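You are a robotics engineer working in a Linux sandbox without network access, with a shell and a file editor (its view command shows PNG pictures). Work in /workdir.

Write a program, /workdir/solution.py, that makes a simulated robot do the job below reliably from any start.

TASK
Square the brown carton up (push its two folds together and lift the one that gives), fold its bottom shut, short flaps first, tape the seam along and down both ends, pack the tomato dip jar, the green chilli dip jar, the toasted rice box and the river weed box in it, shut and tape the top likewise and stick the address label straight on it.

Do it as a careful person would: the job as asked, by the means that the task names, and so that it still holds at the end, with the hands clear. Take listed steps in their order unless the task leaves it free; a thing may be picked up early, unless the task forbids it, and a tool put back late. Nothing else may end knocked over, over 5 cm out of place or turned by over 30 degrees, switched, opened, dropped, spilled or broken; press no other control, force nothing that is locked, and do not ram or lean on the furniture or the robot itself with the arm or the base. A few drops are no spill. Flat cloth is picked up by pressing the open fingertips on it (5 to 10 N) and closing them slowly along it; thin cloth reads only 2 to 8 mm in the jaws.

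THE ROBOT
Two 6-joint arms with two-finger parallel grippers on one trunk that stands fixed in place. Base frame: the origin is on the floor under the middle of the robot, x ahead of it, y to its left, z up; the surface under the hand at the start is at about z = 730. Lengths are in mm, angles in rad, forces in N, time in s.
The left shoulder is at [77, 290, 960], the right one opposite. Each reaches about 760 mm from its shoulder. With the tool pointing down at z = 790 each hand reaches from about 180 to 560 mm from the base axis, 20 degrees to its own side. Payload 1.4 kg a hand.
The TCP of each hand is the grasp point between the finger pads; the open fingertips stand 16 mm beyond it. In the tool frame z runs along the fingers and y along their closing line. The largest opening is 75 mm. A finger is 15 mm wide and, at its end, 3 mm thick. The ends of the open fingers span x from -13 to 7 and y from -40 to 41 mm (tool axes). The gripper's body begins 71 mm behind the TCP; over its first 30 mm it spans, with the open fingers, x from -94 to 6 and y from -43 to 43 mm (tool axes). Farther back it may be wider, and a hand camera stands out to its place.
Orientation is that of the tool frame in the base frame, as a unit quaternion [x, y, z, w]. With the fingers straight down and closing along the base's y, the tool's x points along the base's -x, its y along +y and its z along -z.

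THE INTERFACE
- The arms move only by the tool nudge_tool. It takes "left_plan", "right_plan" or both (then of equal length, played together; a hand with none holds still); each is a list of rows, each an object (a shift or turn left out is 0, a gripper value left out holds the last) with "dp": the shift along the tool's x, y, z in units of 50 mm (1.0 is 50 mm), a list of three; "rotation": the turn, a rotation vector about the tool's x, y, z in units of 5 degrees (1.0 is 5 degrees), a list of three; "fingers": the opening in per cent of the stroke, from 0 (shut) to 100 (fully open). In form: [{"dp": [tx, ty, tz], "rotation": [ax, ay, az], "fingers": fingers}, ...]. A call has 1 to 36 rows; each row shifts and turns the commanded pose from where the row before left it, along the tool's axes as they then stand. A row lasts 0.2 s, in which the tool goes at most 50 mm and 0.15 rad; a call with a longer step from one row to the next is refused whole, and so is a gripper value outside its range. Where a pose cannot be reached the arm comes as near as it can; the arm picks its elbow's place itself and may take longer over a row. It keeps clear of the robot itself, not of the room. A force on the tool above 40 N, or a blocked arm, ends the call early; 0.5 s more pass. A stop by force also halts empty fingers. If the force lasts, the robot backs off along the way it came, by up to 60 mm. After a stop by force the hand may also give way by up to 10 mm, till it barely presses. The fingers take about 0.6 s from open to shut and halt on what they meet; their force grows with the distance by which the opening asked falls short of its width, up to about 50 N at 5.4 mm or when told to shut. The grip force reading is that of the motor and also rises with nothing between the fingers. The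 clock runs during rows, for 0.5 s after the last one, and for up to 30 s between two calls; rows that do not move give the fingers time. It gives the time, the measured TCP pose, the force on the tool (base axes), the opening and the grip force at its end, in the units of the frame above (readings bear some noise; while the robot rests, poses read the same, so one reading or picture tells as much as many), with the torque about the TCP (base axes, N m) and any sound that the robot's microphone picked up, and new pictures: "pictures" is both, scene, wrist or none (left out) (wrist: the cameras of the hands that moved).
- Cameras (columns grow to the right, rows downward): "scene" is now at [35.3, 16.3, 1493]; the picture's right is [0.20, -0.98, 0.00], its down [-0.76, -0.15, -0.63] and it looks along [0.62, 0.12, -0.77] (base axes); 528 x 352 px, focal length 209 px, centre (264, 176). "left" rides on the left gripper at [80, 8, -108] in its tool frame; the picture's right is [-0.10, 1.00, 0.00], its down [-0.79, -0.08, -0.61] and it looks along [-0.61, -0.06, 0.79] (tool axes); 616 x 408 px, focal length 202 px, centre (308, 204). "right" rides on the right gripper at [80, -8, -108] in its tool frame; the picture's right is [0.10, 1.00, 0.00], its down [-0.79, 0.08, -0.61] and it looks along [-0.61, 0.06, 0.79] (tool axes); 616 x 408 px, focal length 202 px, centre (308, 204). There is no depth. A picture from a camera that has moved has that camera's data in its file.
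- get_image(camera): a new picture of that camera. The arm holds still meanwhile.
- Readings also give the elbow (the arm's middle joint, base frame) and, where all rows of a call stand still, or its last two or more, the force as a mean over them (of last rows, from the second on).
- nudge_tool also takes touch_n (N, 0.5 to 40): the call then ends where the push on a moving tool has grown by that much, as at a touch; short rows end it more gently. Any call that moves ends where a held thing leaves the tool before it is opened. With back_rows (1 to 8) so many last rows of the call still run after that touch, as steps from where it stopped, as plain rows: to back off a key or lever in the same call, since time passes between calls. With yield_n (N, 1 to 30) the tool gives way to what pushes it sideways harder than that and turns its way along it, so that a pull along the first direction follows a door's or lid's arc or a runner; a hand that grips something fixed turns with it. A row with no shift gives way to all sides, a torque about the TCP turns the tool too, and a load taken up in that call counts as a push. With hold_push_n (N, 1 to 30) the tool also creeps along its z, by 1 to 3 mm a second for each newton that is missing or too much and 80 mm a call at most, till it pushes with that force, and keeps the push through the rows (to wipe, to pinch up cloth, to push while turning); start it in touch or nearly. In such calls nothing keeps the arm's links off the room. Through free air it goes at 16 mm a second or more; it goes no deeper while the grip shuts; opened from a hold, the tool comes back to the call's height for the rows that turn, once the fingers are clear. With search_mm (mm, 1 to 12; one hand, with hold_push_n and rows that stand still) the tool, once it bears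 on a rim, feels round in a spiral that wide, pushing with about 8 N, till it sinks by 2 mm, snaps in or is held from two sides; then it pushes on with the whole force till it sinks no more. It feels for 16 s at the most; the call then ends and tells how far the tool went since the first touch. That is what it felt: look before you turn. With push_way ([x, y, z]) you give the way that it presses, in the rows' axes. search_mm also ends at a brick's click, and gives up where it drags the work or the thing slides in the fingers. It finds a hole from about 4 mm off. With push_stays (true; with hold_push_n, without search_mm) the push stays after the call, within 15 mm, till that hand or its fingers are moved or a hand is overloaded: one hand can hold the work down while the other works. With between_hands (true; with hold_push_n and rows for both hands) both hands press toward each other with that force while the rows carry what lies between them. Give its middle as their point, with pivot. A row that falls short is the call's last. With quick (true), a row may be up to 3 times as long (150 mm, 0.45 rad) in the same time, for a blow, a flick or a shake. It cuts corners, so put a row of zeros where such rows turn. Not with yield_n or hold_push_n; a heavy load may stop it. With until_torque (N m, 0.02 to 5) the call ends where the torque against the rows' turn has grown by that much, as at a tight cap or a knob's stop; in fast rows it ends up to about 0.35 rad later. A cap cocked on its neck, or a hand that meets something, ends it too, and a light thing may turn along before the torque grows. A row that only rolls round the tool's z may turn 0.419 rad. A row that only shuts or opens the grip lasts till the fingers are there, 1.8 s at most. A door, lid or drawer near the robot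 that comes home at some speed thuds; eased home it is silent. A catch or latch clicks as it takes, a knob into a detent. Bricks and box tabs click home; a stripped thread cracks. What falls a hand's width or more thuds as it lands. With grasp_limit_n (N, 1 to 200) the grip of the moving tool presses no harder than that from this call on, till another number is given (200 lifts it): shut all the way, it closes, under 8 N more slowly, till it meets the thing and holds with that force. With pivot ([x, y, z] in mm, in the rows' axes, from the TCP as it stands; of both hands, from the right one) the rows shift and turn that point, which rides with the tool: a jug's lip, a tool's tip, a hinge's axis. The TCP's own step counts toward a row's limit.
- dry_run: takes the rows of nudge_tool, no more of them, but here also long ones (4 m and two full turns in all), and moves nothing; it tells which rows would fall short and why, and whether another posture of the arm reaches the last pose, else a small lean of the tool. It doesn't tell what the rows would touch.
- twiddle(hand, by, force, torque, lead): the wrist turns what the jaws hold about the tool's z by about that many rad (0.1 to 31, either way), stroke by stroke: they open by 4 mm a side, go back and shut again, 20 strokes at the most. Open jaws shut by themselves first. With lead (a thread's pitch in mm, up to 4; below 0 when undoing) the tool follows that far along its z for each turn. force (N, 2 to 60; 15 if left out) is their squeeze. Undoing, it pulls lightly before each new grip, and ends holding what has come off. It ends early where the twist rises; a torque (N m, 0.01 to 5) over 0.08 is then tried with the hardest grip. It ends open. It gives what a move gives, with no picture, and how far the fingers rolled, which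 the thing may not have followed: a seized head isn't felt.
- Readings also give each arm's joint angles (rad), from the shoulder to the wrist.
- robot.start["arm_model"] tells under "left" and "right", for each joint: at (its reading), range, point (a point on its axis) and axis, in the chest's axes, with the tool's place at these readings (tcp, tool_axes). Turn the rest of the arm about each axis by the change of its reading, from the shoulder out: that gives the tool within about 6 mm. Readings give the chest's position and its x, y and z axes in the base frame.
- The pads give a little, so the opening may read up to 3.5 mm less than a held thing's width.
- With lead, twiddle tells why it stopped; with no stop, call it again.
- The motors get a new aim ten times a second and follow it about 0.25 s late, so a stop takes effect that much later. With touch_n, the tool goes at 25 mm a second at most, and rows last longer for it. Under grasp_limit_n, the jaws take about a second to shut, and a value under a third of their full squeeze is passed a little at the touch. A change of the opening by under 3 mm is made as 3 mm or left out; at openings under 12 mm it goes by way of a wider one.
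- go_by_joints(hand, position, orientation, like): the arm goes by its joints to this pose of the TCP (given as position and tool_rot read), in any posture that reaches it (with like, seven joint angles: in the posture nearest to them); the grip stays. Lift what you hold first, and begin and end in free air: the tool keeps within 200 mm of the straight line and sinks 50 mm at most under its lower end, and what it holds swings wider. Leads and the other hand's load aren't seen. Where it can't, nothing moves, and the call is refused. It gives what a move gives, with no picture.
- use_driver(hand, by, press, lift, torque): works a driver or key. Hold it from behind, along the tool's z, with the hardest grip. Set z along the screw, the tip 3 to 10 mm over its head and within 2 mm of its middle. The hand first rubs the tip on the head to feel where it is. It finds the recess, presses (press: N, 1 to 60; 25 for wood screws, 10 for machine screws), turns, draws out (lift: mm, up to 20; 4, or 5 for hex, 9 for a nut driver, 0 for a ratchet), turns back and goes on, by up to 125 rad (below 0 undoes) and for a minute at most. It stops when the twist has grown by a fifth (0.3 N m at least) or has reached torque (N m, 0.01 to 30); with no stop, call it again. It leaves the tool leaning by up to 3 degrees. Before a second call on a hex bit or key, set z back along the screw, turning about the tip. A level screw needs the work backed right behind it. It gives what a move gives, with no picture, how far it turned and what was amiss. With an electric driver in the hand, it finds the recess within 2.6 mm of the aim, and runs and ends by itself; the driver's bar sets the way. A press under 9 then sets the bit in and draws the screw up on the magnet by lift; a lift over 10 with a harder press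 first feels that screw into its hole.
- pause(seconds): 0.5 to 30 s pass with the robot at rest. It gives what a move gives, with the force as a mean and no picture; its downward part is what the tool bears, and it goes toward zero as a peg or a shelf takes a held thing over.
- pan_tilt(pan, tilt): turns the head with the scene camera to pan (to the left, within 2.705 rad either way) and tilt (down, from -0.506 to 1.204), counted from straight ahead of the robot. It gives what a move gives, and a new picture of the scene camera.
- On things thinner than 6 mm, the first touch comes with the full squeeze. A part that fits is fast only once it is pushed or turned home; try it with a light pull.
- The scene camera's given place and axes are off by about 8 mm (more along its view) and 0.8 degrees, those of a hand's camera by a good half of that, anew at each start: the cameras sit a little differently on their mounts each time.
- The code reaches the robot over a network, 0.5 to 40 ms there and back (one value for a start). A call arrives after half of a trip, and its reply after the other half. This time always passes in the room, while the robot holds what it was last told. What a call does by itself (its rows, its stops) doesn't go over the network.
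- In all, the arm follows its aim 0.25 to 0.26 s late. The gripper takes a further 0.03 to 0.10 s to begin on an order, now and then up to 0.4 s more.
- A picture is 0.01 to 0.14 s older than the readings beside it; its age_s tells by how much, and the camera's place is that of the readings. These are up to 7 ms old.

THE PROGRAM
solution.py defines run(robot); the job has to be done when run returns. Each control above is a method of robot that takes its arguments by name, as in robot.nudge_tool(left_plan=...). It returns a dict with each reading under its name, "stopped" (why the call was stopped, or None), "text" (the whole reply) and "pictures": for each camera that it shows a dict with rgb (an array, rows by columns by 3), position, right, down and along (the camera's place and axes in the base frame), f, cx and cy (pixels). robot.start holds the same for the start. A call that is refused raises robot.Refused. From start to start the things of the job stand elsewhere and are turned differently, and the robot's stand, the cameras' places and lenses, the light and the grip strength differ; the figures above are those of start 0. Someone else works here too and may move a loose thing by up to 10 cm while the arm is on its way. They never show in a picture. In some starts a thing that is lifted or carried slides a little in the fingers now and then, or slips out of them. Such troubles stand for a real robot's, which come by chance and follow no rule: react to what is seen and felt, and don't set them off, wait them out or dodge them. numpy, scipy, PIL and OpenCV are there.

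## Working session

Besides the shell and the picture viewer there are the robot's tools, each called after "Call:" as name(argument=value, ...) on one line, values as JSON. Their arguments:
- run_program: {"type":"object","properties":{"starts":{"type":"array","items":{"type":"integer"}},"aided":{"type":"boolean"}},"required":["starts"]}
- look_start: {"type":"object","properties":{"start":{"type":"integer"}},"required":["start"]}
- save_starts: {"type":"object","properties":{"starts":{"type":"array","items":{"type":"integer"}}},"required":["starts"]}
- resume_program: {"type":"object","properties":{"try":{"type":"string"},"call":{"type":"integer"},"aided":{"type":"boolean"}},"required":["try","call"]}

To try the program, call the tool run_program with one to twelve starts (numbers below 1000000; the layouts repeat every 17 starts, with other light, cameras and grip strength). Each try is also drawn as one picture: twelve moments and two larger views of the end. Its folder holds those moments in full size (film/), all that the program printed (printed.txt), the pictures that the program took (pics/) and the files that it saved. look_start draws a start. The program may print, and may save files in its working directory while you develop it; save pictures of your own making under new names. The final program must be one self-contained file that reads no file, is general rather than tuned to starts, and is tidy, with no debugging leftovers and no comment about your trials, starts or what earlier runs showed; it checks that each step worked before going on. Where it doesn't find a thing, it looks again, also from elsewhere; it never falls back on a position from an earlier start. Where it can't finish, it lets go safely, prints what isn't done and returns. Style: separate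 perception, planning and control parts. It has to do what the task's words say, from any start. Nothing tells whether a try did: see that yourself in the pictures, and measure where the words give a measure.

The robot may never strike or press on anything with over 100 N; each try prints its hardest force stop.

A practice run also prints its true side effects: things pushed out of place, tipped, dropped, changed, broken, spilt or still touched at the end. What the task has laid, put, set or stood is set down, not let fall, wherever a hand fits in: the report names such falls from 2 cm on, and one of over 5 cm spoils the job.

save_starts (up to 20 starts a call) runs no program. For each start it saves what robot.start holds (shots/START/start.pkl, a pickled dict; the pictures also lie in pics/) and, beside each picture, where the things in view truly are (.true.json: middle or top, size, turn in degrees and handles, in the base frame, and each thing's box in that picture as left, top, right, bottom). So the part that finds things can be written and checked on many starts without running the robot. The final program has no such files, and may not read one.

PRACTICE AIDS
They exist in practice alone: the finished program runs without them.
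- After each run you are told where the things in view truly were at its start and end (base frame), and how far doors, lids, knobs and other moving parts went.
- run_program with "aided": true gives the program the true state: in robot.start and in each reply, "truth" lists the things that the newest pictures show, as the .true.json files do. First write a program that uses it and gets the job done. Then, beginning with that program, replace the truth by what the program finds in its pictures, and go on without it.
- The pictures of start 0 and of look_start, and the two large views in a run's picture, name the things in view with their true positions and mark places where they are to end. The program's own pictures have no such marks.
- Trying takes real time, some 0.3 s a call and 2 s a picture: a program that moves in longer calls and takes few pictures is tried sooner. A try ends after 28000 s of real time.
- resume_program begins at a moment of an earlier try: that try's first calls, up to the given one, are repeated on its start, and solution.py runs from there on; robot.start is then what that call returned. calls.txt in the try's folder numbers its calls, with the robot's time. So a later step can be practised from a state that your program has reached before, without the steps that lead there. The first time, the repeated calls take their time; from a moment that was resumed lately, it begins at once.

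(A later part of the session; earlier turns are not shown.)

```bash
cd /workdir && cat devh.py mk.sh cnt.sh lg.sh
```

```text
# ---------------------------------------------------------------- dev only
import pickle, os, sys, time, traceback
np.set_printoptions(precision=1, suppress=True, linewidth=200)
KEEP = ("command", "q_command", "q_goal", "lead", "push", "trim", "fingers", "load", "held", "holds", "adrift", "told_fingers", "read_pose", "q_read", "force", "width")
LOG, ARMS = [], {}


def plain(o):
    if isinstance(o, Arm): return ("Arm", o.name)
    if isinstance(o, Pose): return ("Pose", o.p.copy(), o.R.copy())
    if isinstance(o, dict): return {k: plain(v) for k, v in o.items()}
    if isinstance(o, (list, tuple)): return type(o)(plain(v) for v in o)
    if hasattr(o, "__dict__") and type(o).__name__ in globals(): return ("Obj", type(o).__name__, plain(vars(o)))
    return copy.deepcopy(o)


def unplain(o):
    if isinstance(o, tuple) and o and isinstance(o[0], str):
        if o[0] == "Arm": return ARMS[o[1]]
        if o[0] == "Pose": return Pose(o[1], o[2])
        if o[0] == "Obj":
            x = object.__new__(globals()[o[1]]); vars(x).update(unplain(o[2])); return x
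    if isinstance(o, dict): return {k: unplain(v) for k, v in o.items()}
    if isinstance(o, (list, tuple)): return type(o)(unplain(v) for v in o)
    return o


def log(*a): LOG.append(f"[{DevRig.n}] " + " ".join(map(str, a)))
def say(*a): log(*a); print(LOG[-1])


def describe(t):
    if t is None: return "None"
    o = f"{t.name[:6]} {t.pose.p.round(0)} yaw {heading(t.pose.R[:, 0]):.0f}"
    if isinstance(t, Carton):
        o += f" Y{(100 * t.pose.R[:, 1]).round(0)} sh {t.shear:.0f} " + " ".join(f"{w[0].upper()}{e[0]}={a:.0f}" for (w, e), a in t.flaps.items() if abs(a) > 2.5)
    return o


def true_carton(seen):
    T = {tuple(k.split()[2:4]): t for k, t in seen.items() if k.startswith("brown carton") and "inside" not in k}
    if len(T) < 3: return None
    c = Carton(Pose(), 90)
    for k, t in T.items():
        if k in c.flaps: c.flaps[k] = t["now"]
        if k[1:] == ("wall",): c.shear = 180 - t["now"] if k[0] == "back" else t["now"]
    P = c.panels(); A = [P[k or ("front", "wall")].pose.p for k in T]; B = [t["centre"] for t in T.values()]
    for k, t in T.items():
        if k in c.flaps: A.append(c.flap(*k).p); B.append(t["pivot"])
    A, B = np.array(A), np.array(B, float)
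    R = Rotation.align_vectors(B - B.mean(0), A - A.mean(0))[0].as_matrix()
    return c.at(Pose(B.mean(0) - R @ A.mean(0), R))


class DevRig(Rig):
    n = 0

    def __init__(self, robot):
        super().__init__(robot); ARMS.update(self.arms); self.views, self.seen = [], {}

    def call(self, control, **k):
        r = super().call(control, **k); DevRig.n += 1; self.last = r
        if r.get("truth"): self.seen = {t["name"]: t for t in r["truth"]}
        for l in r["text"].split("\n"):
            if l and not l.startswith(("stopped", "taken", "time", "left_", "right_", "chest", "head", "pictures", "left joints", "right joints", "truth")) and "so far" not in l: log("   >>", l[:200])
        if r.get("stopped"): log("   STOP", r["stopped"][:200])
        return r

    def play(self, steps, options):
        try: super().play(steps, options)
        finally: log("    ", *[f"{a.name[0].upper()} {a.pose(FINGERTIP).round(0)} lag{(a.goal(FINGERTIP) - a.pose(FINGERTIP)).round(0)}" + f" p{a.push.round(0)} F{a.force.round(0)}" * bool(a.push.any()) + f" w{a.width:.1f}" for a in steps])

    def look(self, camera):
        v = super().look(camera)
        self.views.append(plain(dict({k: x for k, x in vars(v).items() if k != "cache"}, n=self.n, truth=self.last.get("truth"))))
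        return v


class DevJob(Job):
    def __init__(self, robot):
        real, self.snaps = robot.start, {}
        self.S = int(os.getcwd().split("start")[-1].split("/")[0]) if "start" in os.getcwd() else START
        if RESUME:
            self.snaps = pickle.load(open(f"/workdir/runs/{RESUME[0].replace('*', str(self.S))}/snaps.pkl", "rb"))
            robot.start = self.snaps["start"]
        self.snaps["start"] = robot.start
        super().__init__(DevRig(robot)); robot.start = real
        if RESUME:
            s = unplain(self.snaps[RESUME[1]]); DevRig.n = s["n"]
            self.snaps = {k: v for k, v in self.snaps.items() if k == "start" or v["n"] <= s["n"]}
            for h, a in self.rig.arms.items(): vars(a).update(s[h]); a.model.calibration = s["cal"][h]
            self.rig.calibration.scene = s["cal"]["scene"]; vars(self.world).update(s["world"]); vars(self).update(s["job"])
        find = self.eyes.find

        def logged(thing, *arms, **k):
            seen = find(thing, *arms, **k); t = ""
            if isinstance(thing, Carton): t = describe(true_carton(self.rig.seen))
            else: t = [(v["centre"], v["yaw"], v["tilt"]) for n, v in self.rig.seen.items() if n.endswith(thing.name)]
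            log("find", [a.name for a in arms], describe(seen), "| moved", seen and (seen.pose.p - thing.pose.p).round(0), "| TRUE", t)
            return seen
        self.eyes.find = logged

    def mark(self, name):
        s = {h: {k: getattr(a, k) for k in KEEP} for h, a in self.rig.arms.items()}
        s.update(n=DevRig.n, cal={"scene": self.rig.calibration.scene, **{h: a.model.calibration for h, a in self.rig.arms.items()}}, world=vars(self.world),
                 job={k: v for k, v in vars(self).items() if k not in ("rig", "left", "right", "world", "eyes", "plan", "snaps", "S")})
        self.snaps[name] = plain(s); say("==", name)

    def peek(self, tag="", cam="scene"):
        self.rig.look(cam); log(tag, "TRUE", describe(true_carton(self.rig.seen)))

    def save(self):
        pickle.dump(self.snaps, open("snaps.pkl", "wb")); pickle.dump(self.rig.views, open("views.pkl", "wb"))
        open("log.txt", "w").write("\n".join(LOG) + "\n"); print("calls", DevRig.n)


def _trace(cls, *names):
    for name in names:
        def wrapped(self, *a, _f=getattr(cls, name), _n=name, **k):
            t = time.process_time(); r = _f(self, *a, **k)
            log("plan", _n, f"{time.process_time() - t:.1f}s", brief(r)); return r
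        setattr(cls, name, wrapped)


def brief(r):
    if isinstance(r, Pose): return f"<{r.p.round(0)} x{(100 * r.R[:, 0]).round(0)} z{(100 * r.R[:, 2]).round(0)}>"
    if isinstance(r, Hold): return f"Hold({r.arm.name} {brief(r.pose)} {r.opening})"
    if isinstance(r, Touch): return f"Touch({r.point} z{(100 * r.R[:, 2]).round(0)} x{(100 * r.R[:, 0]).round(0)})"
    if isinstance(r, dict): return " ".join(brief(v) for v in r.values())
    if isinstance(r, (list, tuple)): return " ".join(brief(v) for v in r)
    return str(r)


_trace(Planner, *[n for n, f in vars(Planner).items() if callable(f) and not isinstance(f, staticmethod) and n not in
                  ("__init__", "other", "space", "lookouts", "press", "picks", "free_spots", "fold_demands", "squaring_room", "work_room")])


def run(robot):
    j = DevJob(robot)
    try: main(j)
    except Exception as e:
        log(traceback.format_exc()); say("!!", repr(e), *[f"{f.name}:{f.lineno}" for f in traceback.extract_tb(e.__traceback__)[2:]])
        j.snaps["fail"] = dict(n=DevRig.n, world=plain(vars(j.world)))
    finally: j.save()


RESUME = None
START = 5
cat src/*.py devh.py x.py > solution.py && python fake.py "$@"
for s in $(seq 0 16); do echo -n "$s: d$(grep -c 'plan carton_drag' /tmp/fk/log$s.txt) m$(($(grep -c 'plan move_away .*Hold' /tmp/fk/log$s.txt)/2)) p$(grep -c 'plan pull' /tmp/fk/log$s.txt) s$(grep -c 'plan shift' /tmp/fk/log$s.txt); "; done; echo
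#!/bin/sh
# lg.sh run from to : log lines of calls from..to
awk -v a=$2 -v b=$3 '/^\[[0-9]+\]/{n=substr($1,2)+0} n>=a && n<=b' runs/$1*/log.txt | sed 's/\. / /g; s/\.\]/]/g; s/  */ /g; s/\[ /[/g' | cut -c1-${W:-230}
```

```bash
cd /workdir
cat src/20_perception.py; sed -n '/^class World/,$p' src/25_finding.py
```

```text
# ======================================================================
# Perception: pictures, silhouettes and calibration
# ======================================================================

# The middle and the half width of each paint, in log(red / green) and log(blue / green).
PAINTS = {"table": (-0.20, -0.15, 0.12, 0.11), "card": (0.24, -0.40, 0.16, 0.27),
          "tape": (0.48, -0.90, 0.19, 0.36), "red": (1.15, -0.12, 0.50, 0.30),
          "green": (-0.65, -0.55, 0.35, 0.24), "yellow": (0.16, -1.10, 0.15, 0.48),
          "teal": (-0.90, 0.00, 0.46, 0.17), "white": (0.00, -0.04, 0.13, 0.16)}


class View:
    """One picture, with the camera's pose (x right, y down, z ahead)."""

    def __init__(self, name, picture):
        self.name, self.rgb = name, np.asarray(picture["rgb"])
        self.f, self.centre = picture["f"], vec(picture["cx"], picture["cy"])
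        R = np.array([picture["right"], picture["down"], picture["along"]], float).T
        self.given = Pose(picture["position"], Rotation.from_matrix(R).as_matrix())
        self.pose, self.q, self.opening = self.given, None, None
        self.cast, self.table_level = np.zeros(2), 135.0
        self.blockers, self.screens = np.zeros((0, 4)), []
        self.cache = {}

    def project(self, points, pose=None):
        local = (pose or self.pose).local(points)
        depth = local[..., 2]
        return local[..., :2] / np.maximum(depth, 8)[..., None] * self.f + self.centre, depth

    def at_height(self, pixels, z):
        flat = (np.asarray(pixels, float) - self.centre) / self.f
        rays = np.concatenate([flat, np.ones_like(flat[..., :1])], -1) @ self.pose.R.T
        return self.pose.p + rays * ((z - self.pose.p[2]) / np.minimum(rays[..., 2:], -1e-3))

    @staticmethod
    def sample(image, pixels, outside=np.nan):
        return map_coordinates(image, [pixels[..., 1] - 0.5, pixels[..., 0] - 0.5], order=1, cval=outside)

    def colours(self):
        if "colours" not in self.cache:
            self.cache["colours"] = cv2.GaussianBlur(self.rgb.astype(np.float32), (0, 0), 0.6)
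        return self.cache["colours"]

    def chroma(self):
        logs = np.log(self.colours() + 4)
        return logs[..., [0, 2]] - logs[..., 1:2] - self.cast

    def likeness(self, *paints):
        """For each pixel, from 0 to 1, how much it looks like one of the paints."""
        for paint in set(paints) - set(self.cache):
            off = (((self.chroma() - PAINTS[paint][:2]) / PAINTS[paint][2:]) ** 2).sum(-1)
            self.cache[paint] = (1 / (1 + off ** 3)).astype(np.float32)
            if paint == "white":
                self.cache[paint] *= np.clip(self.colours()[..., 1] / self.table_level * 3 - 2.2, 0, 1)
        return np.maximum.reduce([self.cache[paint] for paint in paints])

    def balance(self):
        """The camera's colour cast and its brightness, as the green table shows them."""
        chroma, level = self.chroma() - PAINTS["table"][:2], self.colours()[..., 1]
        cast = np.zeros(2)
        for width in (0.13, 0.08, 0.06):
            table = (norm(chroma - cast) < width) & (level > 60)
            if table.sum() < 400:
                return self.cast, self.table_level
            cast = np.median(chroma[table], 0)
        return self.cast + cast, float(np.median(level[table]))

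    def sees(self, points, border=4):
        """Whether points lie in the picture with no screen and no part of the robot before them."""
        pixels, depth = self.project(points)
        free = (depth > 25) & (np.abs(pixels - self.centre) < self.centre - border).all(-1)
        rays, balls = points - self.pose.p, self.blockers[:, :3] - self.pose.p
        free &= self.pose.p[0] + rays[..., 0] * np.clip(
            (self.pose.p[2] - PLATE_TOP) / np.maximum(-rays[..., 2], 1), 0, 1) > PLATE_FRONT + 4
        for screen in self.screens:
            free &= ~screen.hides(self.pose.p, points)
        along = unit(rays) @ balls.T
        aside = np.sqrt(np.maximum((balls ** 2).sum(1) - along ** 2, 0))
        hidden = (aside < self.blockers[:, 3] + 2) & (along > 0) & (along < norm(rays)[..., None] + 5)
        return free & ~hidden[..., norm(balls) > self.blockers[:, 3] + 15].any(-1)

    def share(self, points, *paints):
        """The part of some points that shows a paint, and the part of them that is in sight."""
        seen = self.sees(points)
        values = self.sample(self.likeness(*paints), self.project(points[seen])[0], 0)
        return (float((values > 0.5).mean()) if seen.any() else 0.0), float(seen.mean())


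def derivative(function, values, h=1e-4):
    """The derivatives of an array function, one for each value along the first axis."""
    at = function(values)
    return np.array([(function(values + h * e) - at) / h for e in np.eye(len(values))]).reshape(-1, *at.shape)


class Sighting:
    """The outer silhouette of some convex bodies in one view, and the edges found near it."""

    def __init__(self, view, pose, bodies, paints, reach):
        self.view, self.pose = view, pose
        self.trace(bodies)
        self.pixels, depth = view.project(self.points, pose)
        self.scale = view.f / np.maximum(depth, 25)
        self.shifts, self.found = np.zeros(len(depth)), np.zeros(len(depth), bool)
        self.good = self.found
        if len(depth):
            self.seek(paints, np.clip(reach * np.median(self.scale), 2, 45))

    def trace(self, bodies):
        """Set points along the silhouette; each is a blend of two of the bodies' vertices."""
        vertices = np.vstack(bodies)
        pixels, depth = self.view.project(vertices, self.pose)
        ends, owners = [], []
        for k, first in enumerate(np.cumsum([0] + [len(body) for body in bodies[:-1]])):
            hull = first + cv2.convexHull(np.float32(pixels[first:first + len(bodies[k])]), returnPoints=False)[:, 0]
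            ends += zip(hull, np.roll(hull, -1))
            owners += [k] * len(hull)
        (a, b), owners = np.array(ends).T, np.array(owners)
        length = norm(pixels[b] - pixels[a]) + 1e-9
        normals = (pixels[b] - pixels[a])[:, ::-1] * (1, -1) / length[:, None]
        step = 2.5 if self.view.name == "scene" else 5.0
        counts = np.minimum(length / step + 0.75, 60).astype(int) * (np.minimum(depth[a], depth[b]) > 8)
        edge = np.repeat(np.arange(len(a)), counts)
        part = (np.arange(len(edge)) - np.repeat(np.cumsum(counts) - counts, counts) + 0.5) / counts[edge]
        blend = np.eye(len(vertices))[a[edge]] * (1 - part[:, None]) + np.eye(len(vertices))[b[edge]] * part[:, None]
        points = blend @ vertices
        outside = self.view.project(points, self.pose)[0] + 2.5 * normals[edge]
        beyond = outside @ normals.T - (pixels[a] * normals).sum(1)
        covered = (np.maximum.reduceat(beyond, np.unique(owners, return_index=True)[1], 1) < 1).any(1)
        keep = ~covered & self.view.sees(points)
        self.blend, self.points, self.normals = blend[keep], points[keep], normals[edge][keep]

    def seek(self, paints, reach):
        """Find across the silhouette where the paint ends, then the exact place of that edge."""
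        offsets = np.arange(-round(reach) - 2, round(reach) + 2.1, 0.5)
        line = self.pixels[:, None] + offsets[:, None] * self.normals[:, None]
        profile = self.view.sample(self.view.likeness(*paints), line)
        steps = np.nan_to_num(profile[:, :-8] + profile[:, 2:-6] - profile[:, 6:-2] - profile[:, 8:]) / 2
        best = np.argmax(steps - 0.2 * np.abs(offsets[4:-4]) / reach, 1)
        rows, window = np.arange(len(best))[:, None], best[:, None] + np.arange(9)
        colours = np.stack([self.view.sample(channel, line[rows, window], 0)
                            for channel in np.moveaxis(self.view.colours(), -1, 0)], -1)
        contrast = colours[:, :1] - colours[:, -1:]
        cover = ((colours - colours[:, -1:]) * contrast).sum(-1) / ((contrast ** 2).sum(-1) + 1e-3)
        self.shifts = offsets[best] + 0.5 * (np.clip(cover, -0.2, 1.2).sum(1) - 0.5)
        self.found = steps[rows[:, 0], best] > 0.4

    def gradients(self, pose, points):
        """How each point's picture moves outward as the point moves in the room."""
        local = pose.local(points)
        depth = np.maximum(local[:, 2:], 8)
        along = -(self.normals * local[:, :2]).sum(1, keepdims=True) / depth
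        return np.hstack([self.normals, along]) * self.view.f / depth @ pose.R.T

    def by_camera(self, pose, points):
        """The same for the camera's shift and turn, both in base axes."""
        gradients = self.gradients(pose, points)
        return np.hstack([-gradients, -cross(points - pose.p, gradients)])


def leeway(shift, turn, lift=0.2, tilt=0.1):
    """How far a thing's pose may be off: in mm and degrees, along the table and off it."""
    return vec(shift, shift, lift, *np.radians([tilt, tilt, turn]))


class Fit:
    """A thing, changed till its silhouette lies on the edges in some views.

    The spread tells how far each of its values may be off, and the reach how far (mm)
    edges are sought at first. Each view's camera may give a little, too."""
    VIEW_SPREAD = leeway(1.0, 0.2, 1.0, 0.2)

    def __init__(self, views, thing, spread, reach, view_spread=VIEW_SPREAD):
        count = len(spread)
        prior = np.diag(1 / np.concatenate([spread, *[view_spread] * len(views)]) ** 2)
        x = np.zeros(len(prior))
        for reach in [*np.geomspace(reach, 4, 2 + int(3 * np.log(reach / 4))), 4]:
            bodies = thing.changed(x[:count]).bodies()
            motions = derivative(lambda change: np.vstack(thing.changed(change).bodies()), x[:count])
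            self.sightings, J = [], []
            for i, view in enumerate(views):
                own = slice(count + 6 * i, count + 6 * i + 6)
                sighting = Sighting(view, twisted(view.pose, x[own]), bodies, thing.paints, reach)
                rows = np.zeros((len(sighting.points), len(x)))
                rows[:, :count] = (sighting.blend @ motions * sighting.gradients(
                    sighting.pose, sighting.points)).sum(-1).T
                rows[:, own] = sighting.by_camera(sighting.pose, sighting.points)
                self.sightings.append(sighting)
                J.append(rows)
            x, errors, self.information = self.solve(x, np.vstack(J), prior, reach)
        self.change, self.cameras = x[:count], x[count:].reshape(-1, 6)
        self.thing = thing.changed(self.change)
        for sighting, own in zip(self.sightings, np.split(errors, np.cumsum([len(rows) for rows in J]))):
            sighting.good = sighting.found & (np.abs(own) < 1 + 1.2 * sighting.scale)
        self.count = sum(sighting.good.sum() for sighting in self.sightings)
        self.quality = self.count / (len(errors) + 3)

    def solve(self, x, J, prior, reach):
        shifts, found, scale = (np.concatenate([getattr(sighting, name) for sighting in self.sightings])
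                                for name in ("shifts", "found", "scale"))
        width = 0.4 + scale * reach / 6
        step = np.zeros(len(x))
        for loose in (4, 2, 1, 1):
            weights = found / (1 + ((J @ step - shifts) / (loose * width)) ** 2) ** 1.5 / (2 * width ** 2)
            information = J.T @ (J * weights[:, None]) + prior
            step = np.linalg.solve(information, J.T @ (weights * shifts) - prior @ x)
        return x + step, J @ step - shifts, information

    def doubt(self):
        """How far each value may still be off."""
        return np.sqrt(np.diag(np.linalg.inv(self.information)))[:len(self.change)]


def shut_fingertip(view, guess):
    """The pixel of the shut fingers' tip, or None."""
    left, top = guess.astype(int) - (22, 22)
    patch = view.rgb[top:top + 56, left:left + 45].astype(np.float32).max(2)
    finger = np.percentile(patch[-6:], 15)
    ground = np.median(patch[:12])
    if ground < finger + 50 or np.percentile(patch[:8], 2) < (ground + finger) / 2:
        return None
    cover = np.clip((ground - patch) / (ground - finger), 0, 1)
    labels = cv2.connectedComponents((cover > 0.5).astype(np.uint8))[1]
    blob = labels == labels[-1, np.argmax(cv2.blur(cover, (9, 1))[-1])]
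    row = np.argmax(blob.any(1))
    if not 6 < row < 42 or blob[row + 8].sum() > 16:
        return None
    columns = np.nonzero(blob[row + 1:row + 7])[1]
    column = int(round(columns.mean()))
    return vec(left + columns.mean() + 0.5, top + row + 2 - cover[row - 2:row + 2, column].sum())


class Calibration:
    """Fits both arms' errors and all cameras' mounts to views of things on the table."""
    SCENE_SPREAD = leeway(6, 0.8, 14, 0.8)
    SEEN_TIP = vec(5.0, 0, 16)
    HOME = vec(0, 0.45, 1.45, 1.25, 1.57, 0)
    PARTS = {"left": slice(0, 15), "right": slice(15, 30), "scene": slice(30, 36)}

    def __init__(self, models):
        self.models, self.scene = models, np.zeros(6)

    def camera(self, view, values=None):
        if view.name == "scene":
            values = self.scene if values is None else values
            return view.given * Pose(values[:3], exp_rot(values[3:]))
        model = self.models[view.name]
        return model.camera(view.q, model.calibration if values is None else values)

    def place(self, view):
        """Give a view its calibrated pose; a hand in its own picture moves with it."""
        pose = self.camera(view)
        if view.name != "scene":
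            view.blockers[:, :3] = (pose * view.pose.inverse())(view.blockers[:, :3])
        view.pose = pose

    def fit(self, views, things, doubt):
        """Calibrate cameras that may be off by doubt (mm) and put the things right.

        Returns the views that were of use."""
        matches = []
        for view in views:
            fits = [Fit([view], thing, leeway(min(doubt, 4), 1), 2.5 * doubt + 4, leeway(doubt, doubt / 4, doubt, doubt / 4))
                    for thing in things]
            found = [(k, fit.sightings[0], fit.thing.pose.local(fit.sightings[0].points))
                     for k, fit in enumerate(fits) if fit.count > 12 and fit.quality > 0.6]
            matches += [(view, found)] * bool(found)
        tips = {hand: [shut_fingertip(view, view.project(self.SEEN_TIP, model.given_mount)[0])
                       for view in views if view.name == hand and view.opening < 1]
                for hand, model in self.models.items()}
        x = np.concatenate([*[model.calibration for model in self.models.values()], self.scene])
        for _ in range(4):
            step = self.step(x, [thing.pose for thing in things], matches, tips)
            x -= step[:36]
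            for thing, (dx, dy, turn) in zip(things, step[36:].reshape(-1, 3)):
                thing.pose = twisted(thing.pose, -vec(dx, dy, 0, 0, 0, turn))
        for hand, model in self.models.items():
            model.calibration = x[self.PARTS[hand]].copy()
        self.scene = x[self.PARTS["scene"]].copy()
        for view in views:
            self.place(view)
        return [view for view, _ in matches]

    def step(self, x, poses, matches, tips):
        spread = np.concatenate([ArmModel.SPREAD, ArmModel.SPREAD, self.SCENE_SPREAD])
        H = np.diag(1 / np.concatenate([spread, [100, 100, 0.5] * len(poses)]) ** 2)
        g = np.concatenate([x / spread ** 2, np.zeros(3 * len(poses))])
        for view, found in matches:
            part, rows = self.PARTS[view.name], []
            pose = self.camera(view, x[part])
            by_values = derivative(lambda values: twist(pose, self.camera(view, values)), x[part]).T
            for k, sighting, local in found:
                points = poses[k](local)
                errors = ((view.project(points, pose)[0] - sighting.pixels) * sighting.normals).sum(1) - sighting.shifts
                gradients, by_camera = sighting.gradients(pose, points), sighting.by_camera(pose, points)
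                J = np.zeros((len(points), len(g)))
                J[:, part] = by_camera @ by_values
                J[:, 36 + 3 * k:39 + 3 * k] = np.column_stack([gradients[:, :2], cross(points - poses[k].p, gradients)[:, 2]])
                rows.append((np.column_stack([by_camera * Fit.VIEW_SPREAD, errors, J])
                             / (0.7 + sighting.scale[:, None]))[sighting.good])
            noise, errors, J = np.split(np.vstack(rows), [6, 7], 1)
            both = np.hstack([errors, J])
            both = both.T @ (both - noise @ np.linalg.solve(noise.T @ noise + np.eye(6), noise.T @ both))
            both /= 1 + max(0, both[0, 0] / len(errors) - 0.3)
            H += both[1:, 1:]
            g += both[1:, 0]
        for hand, model in self.models.items():
            part = self.PARTS[hand]
            found = [tip for tip in tips[hand] if tip is not None]
            view = next((view for view, _ in matches if view.name == hand), None)

            def extra(values):
                shift = model.chain.forward(self.HOME + values[:6]).p - model.chain.forward(self.HOME).p
                errors = (shift + values[6:9]) / 5
                if view is None or len(found) < 2:
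                    return errors
                pixel = view.project(self.SEEN_TIP, model.mount(values))[0]
                return np.concatenate([errors, (pixel - np.median(found, 0)) / 0.7])
            J = derivative(extra, x[part]).T
            H[part, part] += J.T @ J
            g[part] += J.T @ extra(x[part])
        return np.linalg.solve(H, g)
class World:
    """What is known of the room: the table, and the things by their names."""
    TOP = Thing("table", [block((100, 1600), (-1200, 1200), (-200, 0))])

    def __init__(self):
        self.table, self.things = None, {"table": self.TOP}

    def __getitem__(self, name):
        return self.things[name]

    def put(self, thing):
        self.things[thing.name] = thing
        return thing

    def set_table(self, table):
        self.table = table
        self.put(Thing("surroundings", table.solids()).at(Pose()))

    def solids(self, *without):
        return [solid for name, thing in self.things.items() if name not in without for solid in thing.solids()]

    def goods(self):
        """The goods that are still on the table."""
        return [self.things[good.name] for good in GOODS if good.name in self.things]
```

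```bash
cd /workdir && cat lib.py fake.py
```

```text
import glob,pickle,sys,time,json,warnings
warnings.filterwarnings('ignore')
exec(''.join(open(f).read() for f in sorted(glob.glob('/workdir/src/*.py')))+open('/workdir/devh.py').read())
def views(run):
    out=[]
    for d in pickle.load(open(glob.glob(f'/workdir/runs/{run}*/views.pkl')[0],'rb')):
        v=object.__new__(View); v.screens=[]; vars(v).update(unplain(d)); v.cache={}; out.append(v)
    return out
def job(run,mark):
    """a Job in the state of a run's mark, without a robot"""
    global RESUME
    RESUME=(glob.glob(f'/workdir/runs/{run}*')[0].split('/')[-1],mark)
    class R: start=None
    return DevJob(R())
def rect(v,F,xr,yr,z=0,sc=3,g=20):
    """picture of view v on plane z of frame F; x right, y up"""
    xs=np.arange(xr[0],xr[1],1/sc); ys=np.arange(yr[1],yr[0],-1/sc)
    P=np.stack([*np.meshgrid(xs,ys),np.full((len(ys),len(xs)),z)],-1)
    uv=(v.project(F(P))[0]-.5).astype(np.float32)
    im=cv2.remap(np.ascontiguousarray(v.rgb[...,::-1]),uv[...,0],uv[...,1],cv2.INTER_CUBIC)
    if not g: return im
    ov=im.copy()
    for x in range(int(np.ceil(xr[0]/g))*g,int(xr[1]),g):
        u=int((x-xr[0])*sc); cv2.line(ov,(u,0),(u,im.shape[0]),(0,255,255),1); cv2.putText(im,str(x),(u+1,10),0,.35,(255,0,0))
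    for y in range(int(np.ceil(yr[0]/g))*g,int(yr[1]),g):
        u=int((yr[1]-y)*sc); cv2.line(ov,(0,u),(im.shape[1],u),(0,255,255),1); cv2.putText(im,str(y),(0,u-1),0,.35,(255,0,0))
    return cv2.addWeighted(ov,.25,im,.75,0)
def draw(f,i=0,sc=2,pad=15):
    s=f.sightings[i]; im=cv2.resize(s.view.rgb[...,::-1],None,fx=sc,fy=sc,interpolation=cv2.INTER_CUBIC)
    for p,g,fo,t in zip(s.pixels,s.good,s.found,s.pixels+s.shifts[:,None]*s.normals):
        cv2.circle(im,tuple(((p*sc-.5)*4).astype(int).tolist()),4,(0,255,255) if g else (0,0,255) if fo else (255,0,0),-1,cv2.LINE_AA,2)
    if not len(s.pixels): return im
    lo=np.maximum(s.pixels.min(0)-pad,0)*sc; hi=(s.pixels.max(0)+pad)*sc
    return im[int(lo[1]):int(hi[1]),int(lo[0]):int(hi[0])]
def sheet(ims,cols,w,h,out='/workdir/pics/a.png'):
    o=[]
    for im in ims:
        k=min(w/im.shape[1],h/im.shape[0]); im=cv2.resize(np.ascontiguousarray(im),None,fx=k,fy=k,interpolation=cv2.INTER_AREA if k<1 else cv2.INTER_CUBIC)[:h,:w]; c=np.zeros((h,w,3),np.uint8); c[:im.shape[0],:im.shape[1]]=im; o.append(c)
    o+=[o[0]*0]*(-len(o)%cols); cv2.imwrite(out,np.vstack([np.hstack(o[i:i+cols]) for i in range(0,len(o),cols)]))
def world(s):
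    w=World(); vars(w).update(unplain(pickle.load(open('/workdir/worlds.pkl','rb'))[s])); return w
def planner(s):
    st=pickle.load(open(f'/workdir/shots/{s}/start.pkl','rb')); L,R=Arm('left',st),Arm('right',st); ARMS.update(left=L,right=R)
    for a in (L,R): a.q_goal=a.model.inverse(Planner.PARKS[a.name])[0]
    return Planner(world(s),L,R)
def topmap(w,extra=(),title='',k=.3,pts=()):
    def px(p): return np.stack([(380-p[...,1])*k,(860-p[...,0])*k],-1).astype(np.int32)
    im=np.full((int(760*k),int(1060*k),3),255,np.uint8)
    def poly(P,col,t=1): cv2.polylines(im,[cv2.convexHull(px(P))],True,col,t,cv2.LINE_AA)
    cv2.fillConvexPoly(im,cv2.convexHull(px(w.table.pose(np.c_[Solid.CORNERS[:,:2]*w.table.half,np.zeros(8)]))),(215,240,215))
    f,sp=w.table.leaflet; cv2.line(im,*[tuple(px(f((0,y,0))).tolist()) for y in(-sp/2,sp/2)],(0,0,0),2)
    for so in extra: poly(so.vertices(),(230,170,170))
    for n,t in w.things.items():
        if n in('table','surroundings'): continue
        col=(0,0,255) if 'tomato' in n else (0,160,0) if 'chilli' in n else (0,190,220) if 'rice' in n else (160,160,0) if 'weed' in n else (30,90,160) if n=='carton' else (100,100,100)
        for so in t.solids(): poly(so.vertices(),col,2 if t.name in [g.name for g in GOODS] else 1)
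    for p in pts: cv2.circle(im,tuple(px(p).tolist()),1,(255,0,255),-1)
    for y in(300,-300): cv2.circle(im,tuple(px(vec(110,y)).tolist()),4,(0,0,0),-1)
    cv2.putText(im,str(title),(5,18),0,.6,(0,0,0),2); cv2.rectangle(im,(0,0),(im.shape[1]-1,im.shape[0]-1),(0,0,0)); return im
def fk(s,mark='fail'):
    """planner in the state of a fake run's mark"""
    P=planner(s); vars(P.world).update(unplain(pickle.load(open(f'/tmp/fk/snaps{s}.pkl','rb'))[mark]['world'])); return P
"""kinematic stand-in with stub eyes: fake.py [starts] [v]; catches errors and unreachable poses before a real run"""
import pickle,os,numpy as np,sys,io,contextlib,time
os.makedirs('/tmp/fk',exist_ok=True); os.chdir('/tmp/fk')
src=compile(open('/workdir/solution.py').read(),'solution.py','exec')
def one(S):
    g={}; exec(src,g); Pose,Rot=g['Pose'],g['Rotation']; S=g['START']=g['START'] if S is None else S
    class F:
        class Refused(Exception): pass
        def __init__(s):
            s.start=pickle.load(open(f'/workdir/shots/{S%17}/start.pkl','rb')); s.r=dict(s.start,stopped=None,text='',truth=None)
        def rep(s):
            r=dict(s.r)
            for h,a in g['ARMS'].items():
                q=s.q.setdefault(h,a.q_command); c=s.c.setdefault(h,a.command); q=q-s.lead.get(h,0)
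                P=a.model.chain.forward(q); r[h+'_position']=P.p; r[h+'_tool_rot']=Rot.from_matrix(P.R).as_quat(); r[h+'_joint angles']=np.insert(q,2,0); r[h+'_grip_width']=s.w.setdefault(h,a.width)
            return r
        q,c,w,lead={},{},{},{}
        def nudge_tool(s,**k):
            s.rep(); fr=sys._getframe(); names=[]
            while fr: names.append(fr.f_code.co_name); ends=fr.f_locals['ends'] if fr.f_code.co_name=='play' and 'ends' in fr.f_locals else locals().get('ends'); fr=fr.f_back
            for h,a in g['ARMS'].items():
                for row in k.get(h+'_plan',[]):
                    s.c[h]=s.c[h]*Pose(np.array(row['dp'])*50,g['exp_rot'](np.radians(np.array(row['rotation'])*5))); s.q[h]=a.model.chain.inverse(s.c[h])[0]
                    if 'fingers' in row: s.w[h]=row['fingers']*.75 or (45 if 'pick' in names else 21.8 if 'take_gun' in names else 2.7 if 'grip_card' in names else s.w[h]*(a.holds is not None))
                if a in ends: s.lead[h]=ends[a][3]*1.15/1.15+a.carrying(ends[a][2])
            return s.rep()
        def go_by_joints(s,hand,position,orientation,like):
            s.rep(); a=g['ARMS'][hand]; s.c[hand]=Pose(position,Rot.from_quat(orientation).as_matrix()); s.q[hand]=a.model.chain.inverse(s.c[hand])[0]; return s.rep()
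        def __getattr__(s,n): return lambda **k: s.rep()
    def find(self,thing,*a,**k): return self.world.put(thing)
    def survey(j):
        W=pickle.load(open('/workdir/worlds.pkl','rb')); vars(j.world).update(g['unplain'](W[S%17 if S%17 in W else 5])); j.park(j.left,j.right)
        j.gun_home,j.place=j.world['tape gun'].pose,j.plan.work_place()
    g['Eyes'].find=find; g['Job'].survey=survey; g['FAKE']=True
    if 'fake_patches' in g: g['fake_patches']()
    o=io.StringIO(); t=time.time()
    with contextlib.redirect_stdout(o): g['run'](F())
    L=o.getvalue().strip().split('\n'); os.replace('log.txt',f'/tmp/fk/log{S}.txt'); os.replace('snaps.pkl',f'/tmp/fk/snaps{S}.pkl')
    print(S,f'{time.time()-t:.0f}s',*(L if 'v' in sys.argv else [l for l in L if '!!' in l] or ['ok',L[-1]]))
for S in [int(a) for a in sys.argv[1:] if a.isdigit()] or (range(17) if 'all' in sys.argv else [None]): one(S)
```

```bash
cd /workdir && ls runs/043*; for r in 038 039 040 041 042 043; do echo "=== $r"; awk '/^RESUME *= *\(/{p=1} p' runs/${r}*/solution.py 2>/dev/null | awk '/^def main/{m=1} m||/^RESUME/' | cut -c1-220 | head -24; done
```

```text
calls.txt
film
film.png
pics
printed.txt
snaps.pkl
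solution.py
views.pkl
=== 038
RESUME=('037_start5',210)
def main(b):
    L,R=b.left,b.right
    b.grip(R,40); b.move(right=R.goal.backed(60)); c=b.box('released')
    b.park(R,carton=c)
    angs=(0,12,24,36,48,60,70,80,90)
    pl=plan_push(b,c,L,'front','bottom',angs,-15,away=Y,both='back'); pr=plan_push(b,c,R,'back','bottom',angs,15,away=-Y,both='front')
    b.go(L,pl(0,15)[0],0,carton=c); b.go(R,pr(-7,15)[0],0,carton=c); b.settle(L,R)
    ways={a:[Go(f(t)[0],push=f(t)[1]*flap_torque(t,1.2)/.062*(t>0)) for t in angs] for a,f in ((L,pl),(R,pr))}
    b.watch=lambda:(b.state(f'{norm(L.model.stiffness(L.q,FINGERTIP)@(L.model.forward(L.q_goal+L.lead)(FINGERTIP)-L.pose(FINGERTIP))):.0f}'),b.box() if b.n%3==0 else 0)
    b.steer(ways,tries=2); b.watch=None; b.box('end'); b.look('left'); b.look('right')
=== 039
RESUME=('038_start5',212)
def main(b):
    L,R=b.left,b.right
    c=b.box('released')
    b.park(R,carton=c)
    angs=(0,12,24,36,48,60,70,80,90)
    pl=plan_push(b,c,L,'front','bottom',angs,0,away=-Y,both='back'); pr=plan_push(b,c,R,'back','bottom',angs,0,away=Y,both='front')
    b.go(L,pl(0,15)[0],0,carton=c); b.go(R,pr(-7,15)[0],0,carton=c); b.settle(L,R)
    ways={a:[Go(f(t)[0],push=f(t)[1]*flap_torque(t,1.2)/.062*(t>0)) for t in angs] for a,f in ((L,pl),(R,pr))}
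    print('clear',[round(float(distance_between(*[body_balls(a.model,a.model.inverse(f(t)[0])[0],0) for a,f in ((L,pl),(R,pr))]))) for t in (0,48,70,90)])
    b.watch=lambda:(b.state(f'{norm(L.model.stiffness(L.q,FINGERTIP)@(L.model.forward(L.q_goal+L.lead)(FINGERTIP)-L.pose(FINGERTIP))):.0f}'),b.box() if b.n%3==0 else 0)
    b.steer(ways,tries=2); b.watch=None; b.box('end'); b.look('left'); b.look('right')
=== 040
RESUME=('038_start5',212)
def main(b):
    L,R=b.left,b.right
    c=b.box('released')
    b.park(R,carton=c)
    g=hold_flap(b,c,L,'front','bottom',Y,turn=70); c=b.box()
    c,at,a=crease(b,c,R,'right','bottom',97,L,along=30)
    b.box('down')
    for t in (25,50,75):
        b.move(left=Go(c.pose*c.flap('front','bottom',t)*g,push=-4*Z,at=vec(0,0,0)),speed=50,spin=.4); b.state(); b.box(t)
    b.move(right=[Go(push=0*Z),R.goal.moved(60*Z)],speed=70); c=b.box('up')
    c,at,a=crease(b,c,R,'back','bottom',88,L,along=30,pin=3)
    b.box('down')
    relax(b,c,R,at,a,40,L); c=b.box('free')
=== 041
RESUME=('040_start5',236)
def main(b):
    L,R=b.left,b.right
    c=b.box()
    gl=(c.pose*c.flap('front','bottom')).inverse()*L.pose
    g=hold_flap(b,c,R,'back','bottom',-Y,turn=80); b.box()
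    turn_flap(b,c,R,'back','bottom',g,(25,50,70,84)); b.state(); b.box()
    turn_flap(b,c,L,'front','bottom',gl,(84,)); b.state(); b.box()
    let_go(b,c,L,'front','bottom',gl,(65,44)); c2=b.box()
    let_go(b,c,R,'back','bottom',g,(65,44)); c=b.box()
    b.park(R,carton=c)
    at=plan_shut(b,c,'bottom',-55,L)
    b.go(L,at(20)[0],75,carton=c); b.settle(L); c=b.box('ready'); b.state()
    for a,f in ((45,3),(55,8),(65,13),(75,17),(85,20),(90,22),(90,26),(90,18)):
        P,t=at(a); b.move(left=Go(P,opening=min(75,2*(75-64*sin(a))-3),push=-f*Z,at=t),speed=50); b.state(f'{a} {f}',arms=[L]); b.box()
=== 042
RESUME=('041_start5',260)
def main(b):
    L,R=b.left,b.right
    c=b.box()
    at=plan_shut(b,c,'bottom',-55,L)
    b.watch=lambda:b.state(f'{L.push}',arms=[L])
    for a in (40,50,58,66,74,82,90):
        P,t=at(a); b.lean(L,[Go(P,opening=min(75,2*(75-64*sin(a))-3),at=t)],within=7 if a<90 else 2,tries=4); b.box(a)
=== 043
RESUME=('042_start5',261)
def main(b):
    L,R=b.left,b.right
    c=b.box()
    at=plan_shut(b,c,'bottom',-55,L)
    top=c.pose((0,-51.5,0))[2]; P0,t=at(90); op=75
    for i in range(22):
        h=L.pose(t)[2]-top
        op=min(op,np.interp(h,(4,14,24,32,38),(24,32,46,60,75)))
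        goal=max(h-12,-3)
        b.move(left=Go(P0.moved(goal*Z),op,L.push,t),speed=70)
        lag=L.goal(t)-L.pose(t); push=L.push+.9*L.model.stiffness(L.q,t)@lag; L.push=push*min(1,28/norm(push))
        b.state(f'h{L.pose(t)[2]-top:.0f} {L.push}',arms=[L])
        if i%3==2: b.box()
        if goal<0 and norm(L.push)>27.9: break
    b.box()
```

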